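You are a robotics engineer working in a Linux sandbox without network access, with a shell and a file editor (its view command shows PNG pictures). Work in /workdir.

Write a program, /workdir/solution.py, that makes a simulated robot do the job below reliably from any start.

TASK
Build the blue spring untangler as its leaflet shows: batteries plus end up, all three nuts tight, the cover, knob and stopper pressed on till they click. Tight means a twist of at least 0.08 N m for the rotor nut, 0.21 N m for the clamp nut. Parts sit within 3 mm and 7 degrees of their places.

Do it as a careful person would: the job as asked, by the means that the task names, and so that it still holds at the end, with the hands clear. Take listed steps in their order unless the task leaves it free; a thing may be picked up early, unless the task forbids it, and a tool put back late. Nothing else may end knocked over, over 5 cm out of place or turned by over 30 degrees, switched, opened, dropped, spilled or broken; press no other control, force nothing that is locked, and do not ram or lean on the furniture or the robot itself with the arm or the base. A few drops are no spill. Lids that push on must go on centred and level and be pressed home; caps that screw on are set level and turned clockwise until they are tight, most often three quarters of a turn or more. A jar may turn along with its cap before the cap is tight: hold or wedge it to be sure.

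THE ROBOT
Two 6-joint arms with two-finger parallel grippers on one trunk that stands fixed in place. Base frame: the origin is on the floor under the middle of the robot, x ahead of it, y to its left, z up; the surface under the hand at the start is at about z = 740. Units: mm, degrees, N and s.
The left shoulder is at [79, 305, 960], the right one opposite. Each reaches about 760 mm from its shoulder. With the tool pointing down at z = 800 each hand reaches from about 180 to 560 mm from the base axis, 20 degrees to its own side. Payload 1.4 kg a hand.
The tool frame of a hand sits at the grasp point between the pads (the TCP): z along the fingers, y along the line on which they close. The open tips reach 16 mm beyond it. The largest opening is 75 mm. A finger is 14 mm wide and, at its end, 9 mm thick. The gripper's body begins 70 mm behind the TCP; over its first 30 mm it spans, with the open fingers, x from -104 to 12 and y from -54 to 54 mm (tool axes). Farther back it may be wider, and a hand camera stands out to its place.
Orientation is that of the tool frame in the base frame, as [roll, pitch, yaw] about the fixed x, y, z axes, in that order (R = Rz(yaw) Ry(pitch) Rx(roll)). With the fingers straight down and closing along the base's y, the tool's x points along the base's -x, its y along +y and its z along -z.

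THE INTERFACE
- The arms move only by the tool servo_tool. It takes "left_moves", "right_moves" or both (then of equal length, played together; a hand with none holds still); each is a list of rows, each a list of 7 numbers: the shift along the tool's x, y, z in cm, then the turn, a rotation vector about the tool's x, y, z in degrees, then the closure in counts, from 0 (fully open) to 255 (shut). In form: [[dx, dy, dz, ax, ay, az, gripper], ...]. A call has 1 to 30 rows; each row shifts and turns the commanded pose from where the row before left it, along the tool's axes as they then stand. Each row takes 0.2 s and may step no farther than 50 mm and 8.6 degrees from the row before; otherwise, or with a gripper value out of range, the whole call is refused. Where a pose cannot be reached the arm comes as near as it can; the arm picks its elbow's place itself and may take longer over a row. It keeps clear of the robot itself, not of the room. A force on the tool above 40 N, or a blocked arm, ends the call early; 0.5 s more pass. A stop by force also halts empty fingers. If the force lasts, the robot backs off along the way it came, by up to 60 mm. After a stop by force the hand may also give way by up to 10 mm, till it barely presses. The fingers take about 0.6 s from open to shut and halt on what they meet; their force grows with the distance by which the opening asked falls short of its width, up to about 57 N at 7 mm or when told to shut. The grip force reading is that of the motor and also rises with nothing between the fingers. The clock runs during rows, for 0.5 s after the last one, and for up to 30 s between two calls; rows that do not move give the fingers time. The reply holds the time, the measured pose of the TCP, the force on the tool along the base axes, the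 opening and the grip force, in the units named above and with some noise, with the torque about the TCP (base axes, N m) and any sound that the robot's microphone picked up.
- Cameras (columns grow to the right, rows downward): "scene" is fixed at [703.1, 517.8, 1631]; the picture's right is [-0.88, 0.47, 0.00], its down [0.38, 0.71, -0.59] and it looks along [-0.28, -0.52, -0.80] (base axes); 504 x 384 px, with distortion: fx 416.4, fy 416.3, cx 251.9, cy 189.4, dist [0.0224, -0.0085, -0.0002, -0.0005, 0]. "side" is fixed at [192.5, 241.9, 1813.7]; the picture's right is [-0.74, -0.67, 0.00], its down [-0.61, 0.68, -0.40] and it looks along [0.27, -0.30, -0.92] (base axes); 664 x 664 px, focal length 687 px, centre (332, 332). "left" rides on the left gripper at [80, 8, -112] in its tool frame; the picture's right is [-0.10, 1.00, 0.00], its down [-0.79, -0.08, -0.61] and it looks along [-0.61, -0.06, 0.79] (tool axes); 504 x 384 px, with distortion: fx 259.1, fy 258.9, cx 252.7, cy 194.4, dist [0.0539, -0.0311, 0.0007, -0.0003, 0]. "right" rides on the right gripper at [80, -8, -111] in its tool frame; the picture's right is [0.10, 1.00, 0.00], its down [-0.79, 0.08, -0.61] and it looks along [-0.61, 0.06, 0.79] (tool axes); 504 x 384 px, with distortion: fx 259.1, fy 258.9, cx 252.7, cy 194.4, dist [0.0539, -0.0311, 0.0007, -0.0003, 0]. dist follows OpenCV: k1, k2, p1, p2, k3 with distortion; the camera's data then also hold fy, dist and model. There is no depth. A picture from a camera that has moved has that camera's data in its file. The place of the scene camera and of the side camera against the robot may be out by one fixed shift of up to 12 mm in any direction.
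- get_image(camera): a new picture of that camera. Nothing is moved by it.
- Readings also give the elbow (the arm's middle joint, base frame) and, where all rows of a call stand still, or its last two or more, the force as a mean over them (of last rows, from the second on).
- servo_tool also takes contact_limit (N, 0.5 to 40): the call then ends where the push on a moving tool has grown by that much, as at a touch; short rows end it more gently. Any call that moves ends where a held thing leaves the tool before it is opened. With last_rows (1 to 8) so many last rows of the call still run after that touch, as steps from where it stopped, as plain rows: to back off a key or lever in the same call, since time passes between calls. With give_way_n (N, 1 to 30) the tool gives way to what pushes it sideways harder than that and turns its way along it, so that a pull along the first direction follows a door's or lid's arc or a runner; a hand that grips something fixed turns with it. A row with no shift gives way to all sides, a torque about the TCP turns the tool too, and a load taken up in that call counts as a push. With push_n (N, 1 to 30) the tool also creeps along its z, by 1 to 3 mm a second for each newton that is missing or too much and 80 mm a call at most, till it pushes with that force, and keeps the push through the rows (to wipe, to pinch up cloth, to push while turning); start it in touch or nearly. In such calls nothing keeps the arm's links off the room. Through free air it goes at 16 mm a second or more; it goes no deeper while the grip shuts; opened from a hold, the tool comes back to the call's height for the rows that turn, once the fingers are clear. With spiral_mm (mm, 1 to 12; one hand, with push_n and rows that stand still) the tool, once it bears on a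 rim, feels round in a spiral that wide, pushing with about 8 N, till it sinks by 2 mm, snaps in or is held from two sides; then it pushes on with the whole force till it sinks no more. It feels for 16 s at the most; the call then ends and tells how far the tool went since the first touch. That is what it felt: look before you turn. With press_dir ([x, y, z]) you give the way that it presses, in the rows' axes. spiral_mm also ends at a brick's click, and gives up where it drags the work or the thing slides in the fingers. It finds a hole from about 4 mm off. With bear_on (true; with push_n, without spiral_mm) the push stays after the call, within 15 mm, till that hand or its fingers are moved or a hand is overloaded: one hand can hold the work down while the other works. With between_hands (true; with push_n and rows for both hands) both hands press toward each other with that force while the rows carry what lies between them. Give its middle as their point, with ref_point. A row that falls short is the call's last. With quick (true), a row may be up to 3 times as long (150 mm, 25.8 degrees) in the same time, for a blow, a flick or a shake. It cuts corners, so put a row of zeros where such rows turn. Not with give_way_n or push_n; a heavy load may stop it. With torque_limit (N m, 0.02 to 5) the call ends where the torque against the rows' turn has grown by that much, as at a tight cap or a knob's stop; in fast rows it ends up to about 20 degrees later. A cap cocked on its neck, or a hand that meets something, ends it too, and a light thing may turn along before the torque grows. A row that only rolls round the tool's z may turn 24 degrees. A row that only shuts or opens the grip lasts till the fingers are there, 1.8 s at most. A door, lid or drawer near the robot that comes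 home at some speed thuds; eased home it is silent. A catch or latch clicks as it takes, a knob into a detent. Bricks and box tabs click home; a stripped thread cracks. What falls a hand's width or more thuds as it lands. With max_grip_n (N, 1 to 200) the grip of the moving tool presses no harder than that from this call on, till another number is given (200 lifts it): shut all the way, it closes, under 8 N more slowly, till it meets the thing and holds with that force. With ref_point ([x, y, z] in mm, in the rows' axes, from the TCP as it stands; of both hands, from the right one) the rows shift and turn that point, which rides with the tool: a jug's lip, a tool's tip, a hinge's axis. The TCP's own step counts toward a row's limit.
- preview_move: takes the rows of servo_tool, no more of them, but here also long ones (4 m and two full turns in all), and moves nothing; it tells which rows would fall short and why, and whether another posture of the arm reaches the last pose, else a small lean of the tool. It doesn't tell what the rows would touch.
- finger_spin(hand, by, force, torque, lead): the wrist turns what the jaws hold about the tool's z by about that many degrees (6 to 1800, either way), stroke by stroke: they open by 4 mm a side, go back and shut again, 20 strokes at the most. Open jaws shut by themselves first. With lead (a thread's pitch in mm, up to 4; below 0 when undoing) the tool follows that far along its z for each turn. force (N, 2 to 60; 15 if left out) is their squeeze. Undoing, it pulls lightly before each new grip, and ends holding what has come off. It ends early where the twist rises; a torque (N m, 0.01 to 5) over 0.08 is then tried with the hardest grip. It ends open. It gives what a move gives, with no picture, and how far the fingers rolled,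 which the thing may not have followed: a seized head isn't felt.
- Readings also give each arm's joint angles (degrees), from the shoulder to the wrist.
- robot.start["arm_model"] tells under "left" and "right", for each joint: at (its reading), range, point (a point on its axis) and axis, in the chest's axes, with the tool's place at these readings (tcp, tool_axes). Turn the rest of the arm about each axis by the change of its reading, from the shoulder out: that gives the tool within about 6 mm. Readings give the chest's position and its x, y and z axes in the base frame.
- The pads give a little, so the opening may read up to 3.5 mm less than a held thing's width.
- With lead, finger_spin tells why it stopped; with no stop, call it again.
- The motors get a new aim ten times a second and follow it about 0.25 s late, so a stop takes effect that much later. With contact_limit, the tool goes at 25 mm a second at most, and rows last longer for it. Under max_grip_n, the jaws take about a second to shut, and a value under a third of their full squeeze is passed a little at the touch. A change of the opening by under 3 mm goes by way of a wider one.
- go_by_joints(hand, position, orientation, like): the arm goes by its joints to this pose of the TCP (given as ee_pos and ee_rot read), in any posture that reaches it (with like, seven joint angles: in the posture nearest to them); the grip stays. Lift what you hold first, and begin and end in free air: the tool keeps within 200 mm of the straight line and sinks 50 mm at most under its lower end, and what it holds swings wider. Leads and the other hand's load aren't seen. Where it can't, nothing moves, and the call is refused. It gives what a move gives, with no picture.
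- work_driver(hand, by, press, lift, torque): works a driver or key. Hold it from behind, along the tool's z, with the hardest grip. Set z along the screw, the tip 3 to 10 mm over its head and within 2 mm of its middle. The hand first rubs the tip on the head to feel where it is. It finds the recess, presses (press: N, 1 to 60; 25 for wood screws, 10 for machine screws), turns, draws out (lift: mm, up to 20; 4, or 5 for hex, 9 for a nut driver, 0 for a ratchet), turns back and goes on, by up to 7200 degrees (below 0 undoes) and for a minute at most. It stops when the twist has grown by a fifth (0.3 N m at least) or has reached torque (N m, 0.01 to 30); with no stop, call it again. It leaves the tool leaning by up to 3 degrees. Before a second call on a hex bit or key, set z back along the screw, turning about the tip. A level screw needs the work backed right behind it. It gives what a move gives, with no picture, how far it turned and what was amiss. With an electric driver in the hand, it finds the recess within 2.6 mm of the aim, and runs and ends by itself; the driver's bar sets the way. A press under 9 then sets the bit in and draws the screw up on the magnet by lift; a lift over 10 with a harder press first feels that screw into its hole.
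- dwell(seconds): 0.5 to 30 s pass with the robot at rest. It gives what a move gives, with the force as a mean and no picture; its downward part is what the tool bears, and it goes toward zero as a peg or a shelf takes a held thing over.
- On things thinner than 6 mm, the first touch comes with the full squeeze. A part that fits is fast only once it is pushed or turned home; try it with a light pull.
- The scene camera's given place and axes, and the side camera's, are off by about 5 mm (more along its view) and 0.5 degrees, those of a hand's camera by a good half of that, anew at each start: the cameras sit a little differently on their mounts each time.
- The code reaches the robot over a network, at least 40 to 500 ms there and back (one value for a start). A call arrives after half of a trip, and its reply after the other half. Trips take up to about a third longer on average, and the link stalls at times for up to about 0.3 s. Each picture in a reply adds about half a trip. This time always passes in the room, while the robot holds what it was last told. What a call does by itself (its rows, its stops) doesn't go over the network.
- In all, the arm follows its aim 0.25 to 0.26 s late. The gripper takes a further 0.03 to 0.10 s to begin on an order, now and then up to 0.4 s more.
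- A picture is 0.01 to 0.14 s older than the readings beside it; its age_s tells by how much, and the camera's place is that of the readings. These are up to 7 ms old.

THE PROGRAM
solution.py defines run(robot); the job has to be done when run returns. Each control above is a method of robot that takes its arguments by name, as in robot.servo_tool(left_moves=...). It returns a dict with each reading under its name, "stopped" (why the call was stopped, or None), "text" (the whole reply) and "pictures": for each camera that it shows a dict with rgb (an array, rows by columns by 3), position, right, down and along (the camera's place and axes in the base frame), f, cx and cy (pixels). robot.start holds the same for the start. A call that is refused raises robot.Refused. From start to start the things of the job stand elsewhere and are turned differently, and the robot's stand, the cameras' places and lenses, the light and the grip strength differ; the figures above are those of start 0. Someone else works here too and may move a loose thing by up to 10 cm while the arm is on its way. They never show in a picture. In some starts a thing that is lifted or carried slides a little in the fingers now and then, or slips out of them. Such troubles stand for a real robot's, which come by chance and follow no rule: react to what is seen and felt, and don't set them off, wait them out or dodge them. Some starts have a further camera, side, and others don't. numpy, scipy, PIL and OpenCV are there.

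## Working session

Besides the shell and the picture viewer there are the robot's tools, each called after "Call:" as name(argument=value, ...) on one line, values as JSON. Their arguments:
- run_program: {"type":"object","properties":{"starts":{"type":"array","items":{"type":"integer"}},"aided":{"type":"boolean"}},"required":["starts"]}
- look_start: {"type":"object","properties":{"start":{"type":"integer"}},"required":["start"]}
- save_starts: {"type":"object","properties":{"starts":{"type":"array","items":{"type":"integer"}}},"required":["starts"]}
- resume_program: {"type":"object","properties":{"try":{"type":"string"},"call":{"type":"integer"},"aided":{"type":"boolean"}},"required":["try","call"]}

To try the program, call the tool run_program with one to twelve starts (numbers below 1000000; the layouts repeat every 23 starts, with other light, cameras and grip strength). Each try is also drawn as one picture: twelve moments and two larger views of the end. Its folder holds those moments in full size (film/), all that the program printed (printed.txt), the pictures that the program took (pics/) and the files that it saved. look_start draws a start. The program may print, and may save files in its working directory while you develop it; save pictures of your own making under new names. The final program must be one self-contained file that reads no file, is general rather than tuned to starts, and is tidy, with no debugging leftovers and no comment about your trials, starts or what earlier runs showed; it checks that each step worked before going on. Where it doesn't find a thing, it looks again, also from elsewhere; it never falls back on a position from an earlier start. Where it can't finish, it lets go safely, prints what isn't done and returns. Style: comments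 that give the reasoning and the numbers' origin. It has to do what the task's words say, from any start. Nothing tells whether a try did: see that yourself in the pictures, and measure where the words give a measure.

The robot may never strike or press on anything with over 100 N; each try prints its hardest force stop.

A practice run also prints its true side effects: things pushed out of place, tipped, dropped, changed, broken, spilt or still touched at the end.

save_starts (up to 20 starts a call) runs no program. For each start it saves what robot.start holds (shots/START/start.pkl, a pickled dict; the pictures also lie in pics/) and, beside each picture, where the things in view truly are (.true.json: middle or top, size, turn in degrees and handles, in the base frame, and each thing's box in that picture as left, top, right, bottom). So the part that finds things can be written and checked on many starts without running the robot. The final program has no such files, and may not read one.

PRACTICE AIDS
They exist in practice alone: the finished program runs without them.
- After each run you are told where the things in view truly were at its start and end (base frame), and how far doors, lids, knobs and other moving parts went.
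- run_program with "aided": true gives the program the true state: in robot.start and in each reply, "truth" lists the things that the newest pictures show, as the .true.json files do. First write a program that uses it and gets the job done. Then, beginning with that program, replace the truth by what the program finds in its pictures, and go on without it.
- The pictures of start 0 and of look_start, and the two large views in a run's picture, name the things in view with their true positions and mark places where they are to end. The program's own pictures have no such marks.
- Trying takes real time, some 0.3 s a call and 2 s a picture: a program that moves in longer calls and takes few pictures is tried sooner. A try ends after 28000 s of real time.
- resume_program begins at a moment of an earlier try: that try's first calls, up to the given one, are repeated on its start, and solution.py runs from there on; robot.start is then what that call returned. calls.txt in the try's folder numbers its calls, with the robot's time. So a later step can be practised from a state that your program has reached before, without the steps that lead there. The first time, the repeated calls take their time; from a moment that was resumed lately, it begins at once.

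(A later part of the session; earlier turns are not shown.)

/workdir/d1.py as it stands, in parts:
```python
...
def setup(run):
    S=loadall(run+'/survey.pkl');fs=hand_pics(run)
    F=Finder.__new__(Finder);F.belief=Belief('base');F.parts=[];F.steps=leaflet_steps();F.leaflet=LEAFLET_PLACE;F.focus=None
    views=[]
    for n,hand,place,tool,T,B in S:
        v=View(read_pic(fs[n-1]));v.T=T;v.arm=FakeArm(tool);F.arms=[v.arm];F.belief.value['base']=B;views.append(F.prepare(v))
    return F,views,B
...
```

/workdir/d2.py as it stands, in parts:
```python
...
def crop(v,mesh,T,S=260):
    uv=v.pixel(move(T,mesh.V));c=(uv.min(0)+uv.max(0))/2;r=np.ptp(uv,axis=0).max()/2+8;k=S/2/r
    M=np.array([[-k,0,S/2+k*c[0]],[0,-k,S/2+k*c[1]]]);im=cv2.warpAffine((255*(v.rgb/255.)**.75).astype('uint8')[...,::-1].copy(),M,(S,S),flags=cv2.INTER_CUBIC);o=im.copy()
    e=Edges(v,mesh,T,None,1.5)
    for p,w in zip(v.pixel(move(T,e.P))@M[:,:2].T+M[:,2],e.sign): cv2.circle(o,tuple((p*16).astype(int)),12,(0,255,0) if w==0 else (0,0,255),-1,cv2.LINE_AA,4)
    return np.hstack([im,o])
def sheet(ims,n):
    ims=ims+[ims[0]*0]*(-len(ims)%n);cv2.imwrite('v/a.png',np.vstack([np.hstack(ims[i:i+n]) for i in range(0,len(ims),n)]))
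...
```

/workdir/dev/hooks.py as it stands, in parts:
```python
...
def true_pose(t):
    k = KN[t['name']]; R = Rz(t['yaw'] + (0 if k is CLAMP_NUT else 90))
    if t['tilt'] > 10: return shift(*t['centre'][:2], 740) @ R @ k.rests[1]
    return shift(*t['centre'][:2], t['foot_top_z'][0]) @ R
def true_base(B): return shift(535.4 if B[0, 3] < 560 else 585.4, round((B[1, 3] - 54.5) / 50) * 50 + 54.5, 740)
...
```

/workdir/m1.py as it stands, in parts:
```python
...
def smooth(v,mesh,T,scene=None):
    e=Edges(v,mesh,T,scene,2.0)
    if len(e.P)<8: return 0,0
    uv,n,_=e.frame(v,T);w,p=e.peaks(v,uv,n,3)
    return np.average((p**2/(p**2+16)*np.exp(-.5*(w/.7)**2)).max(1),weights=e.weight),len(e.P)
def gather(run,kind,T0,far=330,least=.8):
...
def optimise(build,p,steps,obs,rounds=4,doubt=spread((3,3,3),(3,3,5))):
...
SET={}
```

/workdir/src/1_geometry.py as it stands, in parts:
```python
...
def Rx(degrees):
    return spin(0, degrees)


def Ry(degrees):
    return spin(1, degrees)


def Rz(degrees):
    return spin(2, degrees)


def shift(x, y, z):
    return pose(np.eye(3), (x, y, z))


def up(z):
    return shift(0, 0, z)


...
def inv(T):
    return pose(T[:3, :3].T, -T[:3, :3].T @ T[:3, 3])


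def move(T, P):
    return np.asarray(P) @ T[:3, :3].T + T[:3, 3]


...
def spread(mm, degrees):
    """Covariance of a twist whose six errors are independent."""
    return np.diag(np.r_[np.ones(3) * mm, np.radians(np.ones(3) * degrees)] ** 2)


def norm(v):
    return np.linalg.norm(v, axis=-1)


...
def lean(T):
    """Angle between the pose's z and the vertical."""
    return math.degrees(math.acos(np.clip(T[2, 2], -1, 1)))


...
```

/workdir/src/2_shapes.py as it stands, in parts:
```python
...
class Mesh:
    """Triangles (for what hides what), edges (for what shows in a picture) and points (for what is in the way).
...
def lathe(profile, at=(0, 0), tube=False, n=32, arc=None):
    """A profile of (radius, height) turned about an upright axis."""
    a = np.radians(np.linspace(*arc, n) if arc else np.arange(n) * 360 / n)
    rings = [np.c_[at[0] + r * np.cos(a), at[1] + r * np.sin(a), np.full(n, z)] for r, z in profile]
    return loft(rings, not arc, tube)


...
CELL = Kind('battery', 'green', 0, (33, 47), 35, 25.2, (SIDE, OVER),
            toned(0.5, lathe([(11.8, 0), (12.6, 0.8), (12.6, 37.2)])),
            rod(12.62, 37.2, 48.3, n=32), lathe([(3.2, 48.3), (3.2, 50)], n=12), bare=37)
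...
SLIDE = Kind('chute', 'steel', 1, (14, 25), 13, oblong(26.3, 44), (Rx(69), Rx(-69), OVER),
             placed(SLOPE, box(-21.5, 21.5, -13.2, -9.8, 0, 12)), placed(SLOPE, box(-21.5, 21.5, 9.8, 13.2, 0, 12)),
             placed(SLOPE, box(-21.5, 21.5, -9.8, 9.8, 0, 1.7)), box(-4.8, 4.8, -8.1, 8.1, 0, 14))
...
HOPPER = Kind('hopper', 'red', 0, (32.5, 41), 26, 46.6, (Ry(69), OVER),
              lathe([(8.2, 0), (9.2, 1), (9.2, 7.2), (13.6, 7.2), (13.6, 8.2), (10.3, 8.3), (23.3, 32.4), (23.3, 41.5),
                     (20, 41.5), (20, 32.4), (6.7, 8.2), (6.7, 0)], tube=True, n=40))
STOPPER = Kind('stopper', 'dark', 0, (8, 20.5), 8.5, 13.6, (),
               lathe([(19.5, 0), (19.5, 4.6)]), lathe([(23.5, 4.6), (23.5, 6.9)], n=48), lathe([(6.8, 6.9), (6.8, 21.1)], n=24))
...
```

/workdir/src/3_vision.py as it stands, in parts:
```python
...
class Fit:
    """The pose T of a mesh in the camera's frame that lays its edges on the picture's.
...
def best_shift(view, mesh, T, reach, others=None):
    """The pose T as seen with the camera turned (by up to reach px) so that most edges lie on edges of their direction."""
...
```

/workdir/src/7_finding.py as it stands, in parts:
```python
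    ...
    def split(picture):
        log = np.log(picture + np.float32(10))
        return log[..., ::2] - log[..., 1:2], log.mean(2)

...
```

View /workdir/v/a.png

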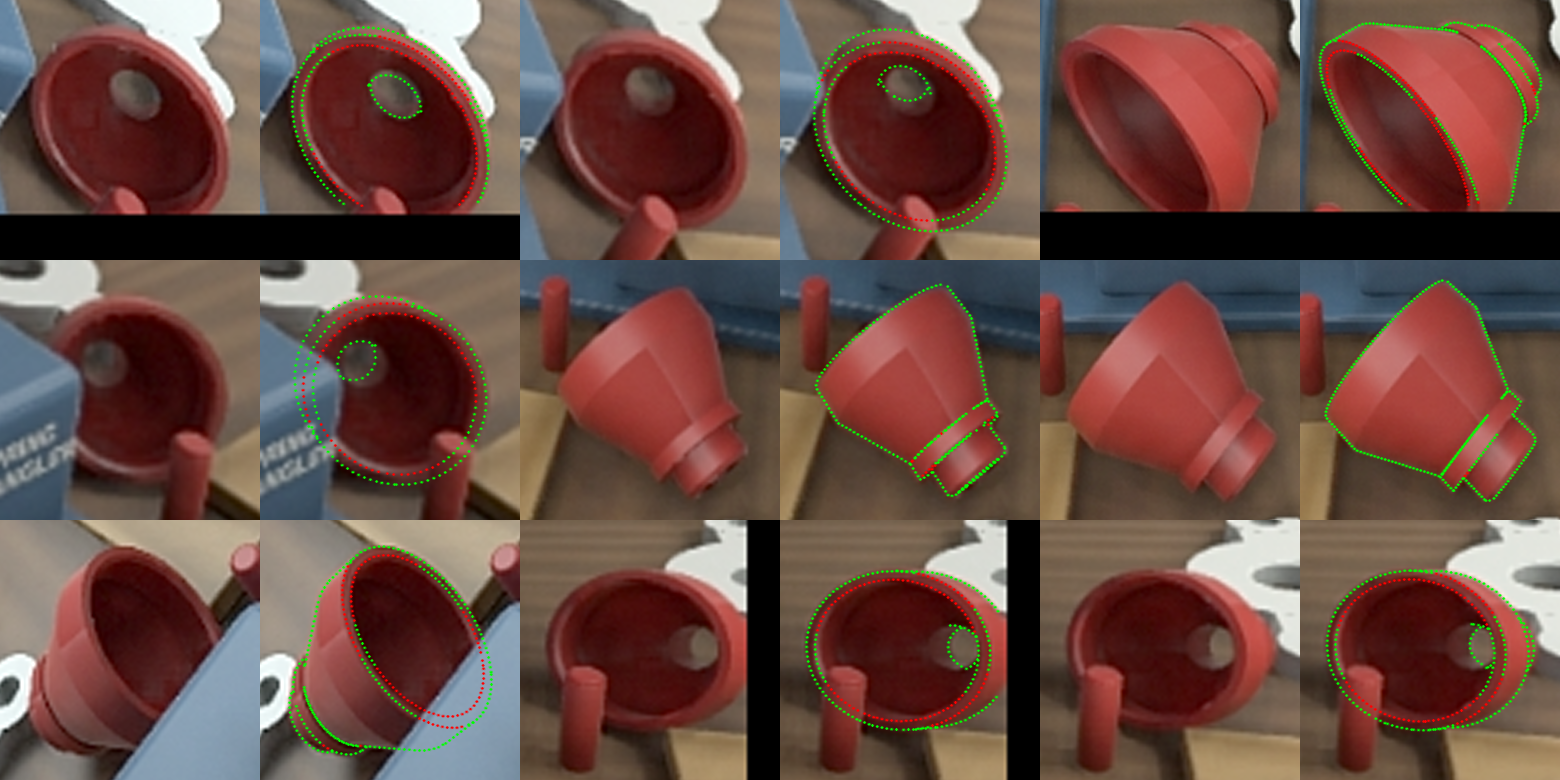

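```bash
cd /workdir && cat > m3.py <<'E'
exec(open('m1.py').read())
for s in (25,26,33,35,36,37): SET[f'runs/012_start{s}']=setup(f'runs/012_start{s}')
def collect(name,far,least=.85,most=12,skip=()):
    obs=[]
    for run,(F,views,B) in SET.items():
        s=int(run.split('start')[1])
        for t in L[s%23][1]:
            if t['name']==name and s not in skip: obs+=gather(run,KN[name],inv(true_base(B))@true_pose(t),far,least)
    obs=sorted(obs,key=lambda o:norm(o[1][:3,3]))[:most]
    return obs
def prefit(obs,m,turns=(0,)):
    for o in obs:
        v,T=o;o[1]=max([Fit(v,m,T@Rz(y),spread((5,5,2),(1,1,8)),v.scene,best_shift(v,m,T@Rz(y),10,v.scene),(3,2,1.5,1,.7,.7),2.) for y in turns],key=lambda f:f.proof).T
ims=[]
D=spread((3,3,1),(.7,.7,5))
# stopper
obs=[]
for s,xy in ((25,(-197.7,332)),(26,(-211,350.8)),(35,(-194.5,200.9)),(37,(-178.3,306.5)),(36,(-81.5,286)),(33,(-197.2,227.1))):
    obs+=sorted(gather(f'runs/012_start{s}',STOPPER,shift(*xy,0),420,.9),key=lambda o:norm(o[1][:3,3]))[:3]
print('stopper',[round(norm(T[:3,3])) for v,T in obs])
def build(r0,z1,r1,z2,r2,z3): return Mesh(lathe([(r0,0),(r0,z1)]),lathe([(r1,z1),(r1,z2)],n=48),lathe([(r2,z2),(r2,z3)],n=24))
p=[19.5,4.6,23.5,6.9,6.8,21.1];prefit(obs,build(*p));p=optimise(build,p,[1,1,.4,.6,.4,.6],obs,3,D)
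obs=sorted(obs,key=lambda o:norm(o[1][:3,3]));ims+=[crop(v,build(*p),T) for v,T in obs][:6]
obs=collect('battery cell',400);print('cell',[round(norm(T[:3,3])) for v,T in obs]);prefit(obs,CELL.mesh);print([round(smooth(v,CELL.mesh,T,v.scene)[0],2) for v,T in obs])
ims+=[crop(v,CELL.mesh,T) for v,T in obs][:6]
obs=collect('outlet chute',400,skip=(37,));print('chute',[round(norm(T[:3,3])) for v,T in obs]);prefit(obs,SLIDE.mesh);print([round(smooth(v,SLIDE.mesh,T,v.scene)[0],2) for v,T in obs])
ims+=[crop(v,SLIDE.mesh,T) for v,T in obs][:6]
sheet(ims,3)
E
time python3 m3.py
```

```text
stopper [256, 263, 294, 269, 286, 297, 297, 191, 247, 264, 181, 185, 273, 258, 288, 301]
start 0.626
0.704 [20.5, 6.6, 23.5, 6.9, 6.4, 21.1]
0.705 [21.1, 6.6, 23.5, 6.9, 6.4, 21.1]
0.71 [21.1, 6.6, 23.5, 6.68, 6.54, 21.32]
cell [186, 188, 191, 192, 193, 195, 198, 200, 223, 234, 236, 238]
[np.float64(0.84), np.float64(0.81), np.float64(0.82), np.float64(0.81), np.float64(0.84), np.float64(0.81), np.float64(0.8), np.float64(0.78), np.float64(0.04), np.float64(0.77), np.float64(0.79), np.float64(0.87)]
chute [215, 239, 245, 246, 249, 250, 251, 253, 255, 263, 267, 276]
[np.float64(0.8), np.float64(0.75), np.float64(0.72), np.float64(0.56), np.float64(0.62), np.float64(0.77), np.float64(0.76), np.float64(0.72), np.float64(0.7), np.float64(0.68), np.float64(0.66), np.float64(0.71)]
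real	0m49.078s
user	0m45.141s
sys	0m4.201s
```

View /workdir/v/a.png

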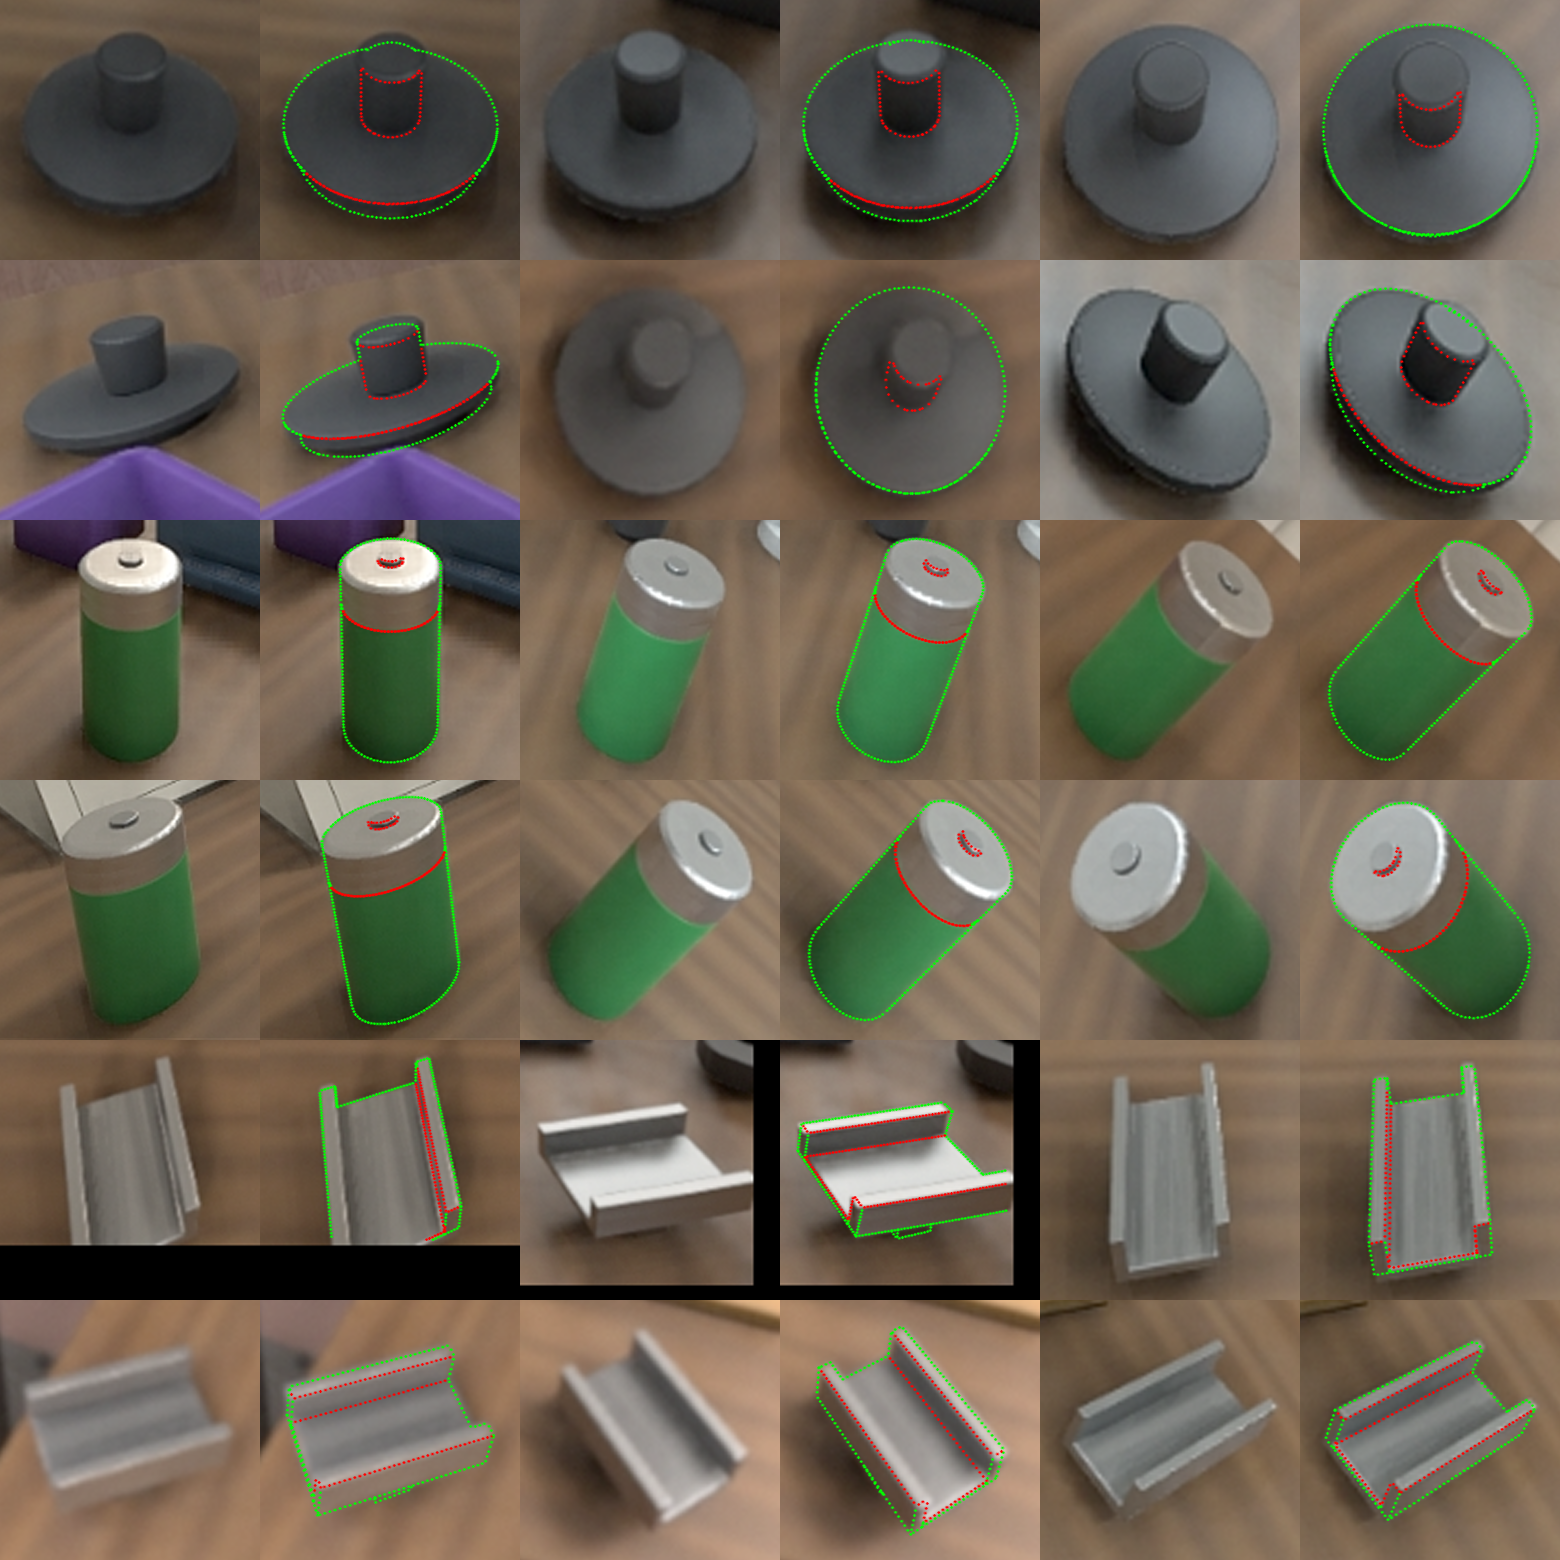

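```bash
cd /workdir && cat > m4.py <<'E'
exec(open('m3.py').read().split("ims=[]")[0])
ims=[]
D=spread((3,3,1.5),(.7,.7,5))
obs=[]
for s,xy in ((25,(-197.7,332)),(26,(-211,350.8)),(35,(-194.5,200.9)),(37,(-178.3,306.5)),(36,(-81.5,286)),(33,(-197.2,227.1))):
    obs+=sorted(gather(f'runs/012_start{s}',STOPPER,shift(*xy,0),300,.9),key=lambda o:norm(o[1][:3,3]))[:3]
def build(r0,z1,r1,t,r2,h): return Mesh(lathe([(r0,0),(r0,z1)]),lathe([(r1,z1),(r1,z1+t)],n=48),lathe([(r2,z1+t),(r2,z1+t+h-.8),(r2-.8,z1+t+h)],n=24))
res=[]
for p in ([19.8,6,23.5,3,7,15],[19.8,8,23.5,4,7,16]):
    o=[[v,T] for v,T in obs];prefit(o,build(*p));p=optimise(build,p,[0,1.5,.4,.8,.3,1],o,3,D)
    print([ (v.place@T)[2,3].round(1) for v,T in o])
    ims+=[crop(v,build(*p),T) for v,T in sorted(o,key=lambda o:norm(o[1][:3,3]))][:6]
sheet(ims,3)
# hopper at true scale
def build(r0,z1,rc,z2,r2,z3,r3,z4,ri,rb): return Mesh(lathe([(r0-1,0),(r0,1),(r0,z1),(rc,z1),(rc,z2),(r2,z2+.01),(r3,z3),(r3,z4),(ri,z4),(ri,z3),(rb,z2),(rb,0)],tube=True,n=40))
p=[9.45, 8, 13.2, 12.2, 11.8, 32, 23.35, 42.1, 20.7, 7];m=build(*p)
t=[t for t in L[10][1] if t['name']=='feed hopper'][0];run='runs/012_start33'
obs=gather(run,HOPPER,inv(true_base(SET[run][2]))@true_pose(t),300,.7)
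for o in obs:
    v,T=o;mid=up(21)
    o[1]=max([Fit(v,m,T@mid@Ry(a)@Rx(b)@inv(mid),spread(5,6),v.scene,best_shift(v,m,T@mid@Ry(a)@Rx(b)@inv(mid),10,v.scene),(3,2,1.5,1,.7,.7),2.) for a in (-8,0,8) for b in(-8,0,8)],key=lambda f:f.proof).T
o2=collect('feed hopper',400,most=5,skip=(33,));prefit(o2,m);obs+=o2
p=optimise(build,p,[.3,.6,.3,.6,.4,.6,0,.4,.3,.3],obs,3);m=build(*p)
for v,T in obs: W=v.place@T;print(round(lean(W),1),move(W,m.V)[:,2].min().round(1),end='; ')
E
time python3 m4.py
```

```text
start 0.621
0.669 [19.8, 4.5, 23.9, 3.0, 6.7, 10.0]
0.68 [19.8, 3.6, 23.9, 3.0, 6.52, 10.0]
0.679 [19.8, 3.6, 23.9, 3.0, 6.52, 10.0]
[np.float64(-3.5), np.float64(-2.3), np.float64(0.1), np.float64(-1.9), np.float64(0.5), np.float64(-0.1), np.float64(1.5), np.float64(2.3), np.float64(0.9), np.float64(1.4), np.float64(0.1), np.float64(0.5), np.float64(-0.6), np.float64(-0.4), np.float64(-0.7)]
start 0.604
0.642 [19.8, 8.0, 23.5, 3.2, 6.7, 18.0]
0.642 [19.8, 8.9, 23.5, 3.2, 6.52, 18.0]
0.646 [19.8, 8.36, 23.36, 3.2, 6.52, 18.0]
[np.float64(-3.9), np.float64(-2.8), np.float64(-1.5), np.float64(-2.8), np.float64(-0.8), np.float64(-1.3), np.float64(0.3), np.float64(0.7), np.float64(-2.6), np.float64(-0.1), np.float64(-2.2), np.float64(-1.8), np.float64(-2.1), np.float64(-2.2), np.float64(-2.2)]
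start 0.634
0.666 [9.45, 8.0, 13.5, 11.6, 12.6, 32.0, 23.35, 42.1, 20.1, 6.4]
0.684 [9.63, 7.64, 13.5, 11.96, 13.08, 32.0, 23.35, 41.86, 19.92, 6.22]
0.681 [9.63, 7.64, 13.5, 11.96, 13.08, 32.0, 23.35, 41.86, 19.92, 6.22]
68.9 1.6; 65.9 0.1; 67.5 0.7; 68.4 1.6; 0.6 0.9; 0.2 -2.3; 0.9 -0.6; 0.7 0.4; 0.8 0.8; 
real	1m14.422s
user	1m10.883s
sys	0m3.754s
```

View /workdir/v/a.png

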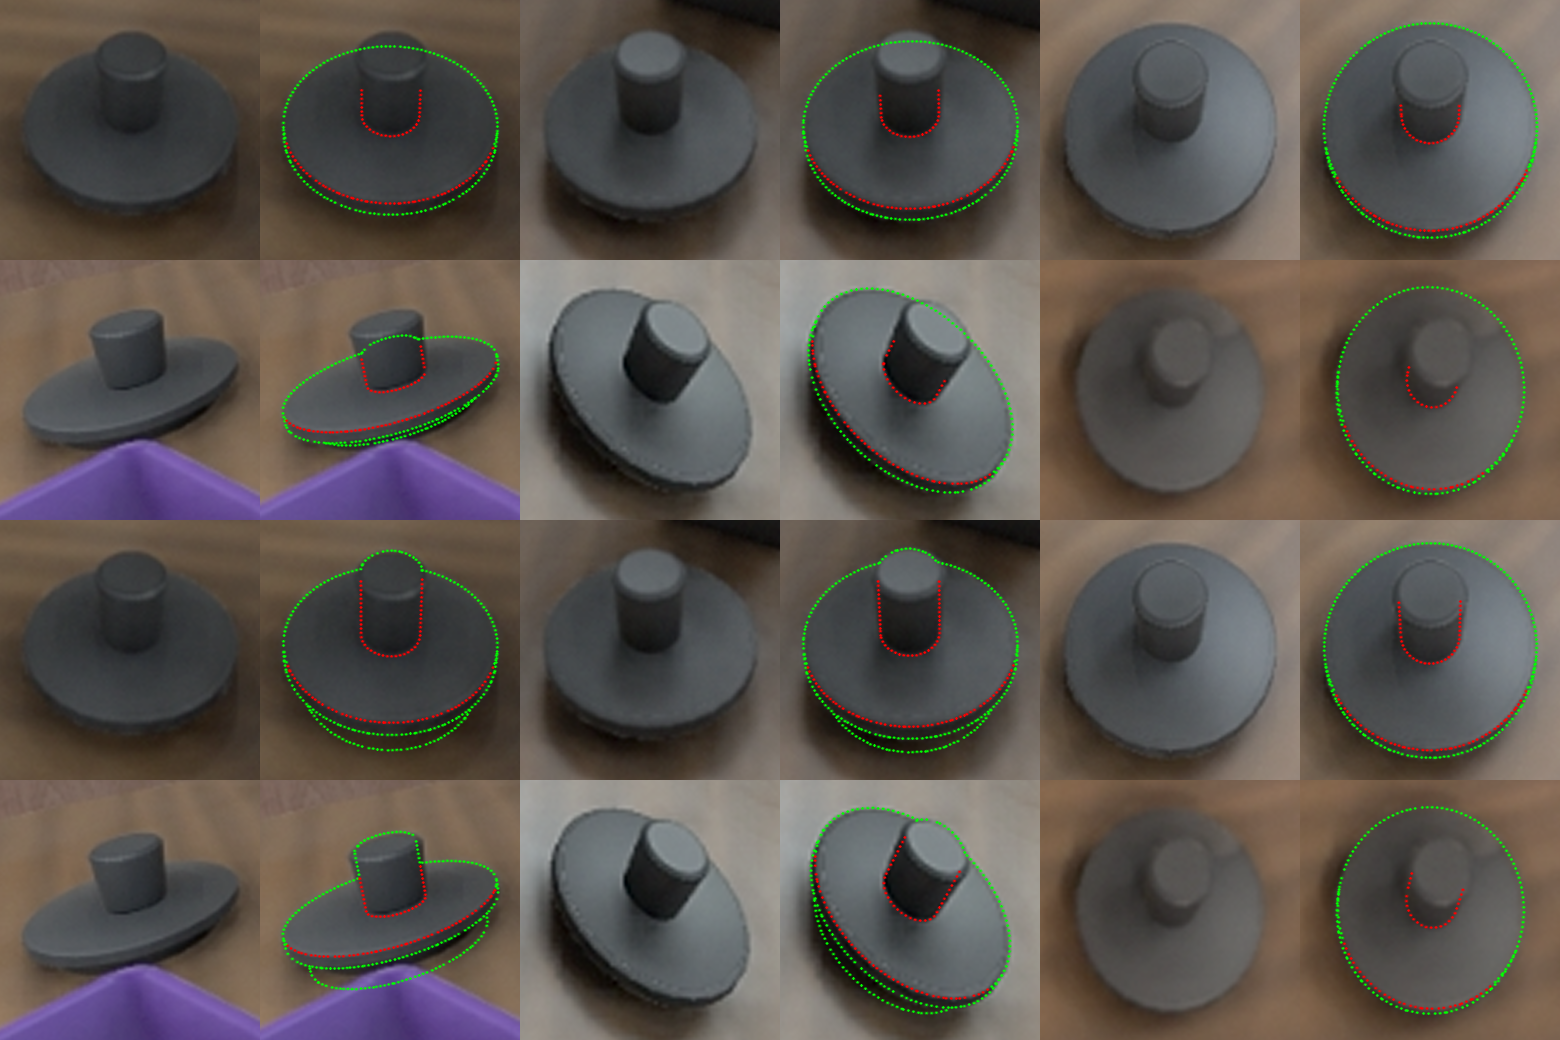

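```bash
cd /workdir && cat > m5.py <<'E'
src=open('m4.py').read().split("def build")[0];exec(src)
def build(r0,z1,r1,t,r2,r3,h): return Mesh(lathe([(r0,0),(r0,z1)]),lathe([(r1,z1),(r1,z1+t)],n=48),lathe([(r2,z1+t),(r3,z1+t+h)],n=24))
for p in ([19.6,4.5,23.5,3,6.5,7.4,16],):
    o=[[v,T] for v,T in obs];prefit(o,build(*p));p=optimise(build,p,[0,.8,.2,.4,.3,.3,.5],o,3,D)
    print([float((v.place@T)[2,3].round(1)) for v,T in o])
    ims+=[crop(v,build(*p),T) for v,T in sorted(o,key=lambda o:norm(o[1][:3,3]))][:9]
sheet(ims,3)
E
time python3 m5.py
```

```text
start 0.689
0.704 [19.6, 5.3, 23.5, 3.0, 6.5, 7.7, 16.5]
0.703 [19.6, 4.82, 23.5, 3.0, 6.5, 7.7, 16.5]
0.707 [19.6, 5.11, 23.43, 3.0, 6.28, 7.7, 16.32]
[-1.8, -0.6, 1.6, -0.4, 2.8, 0.9, 3.3, 3.5, 1.2, 2.5, 0.7, 1.4, 0.4, 1.7, 0.4]
real	0m55.941s
user	0m51.250s
sys	0m4.562s
```

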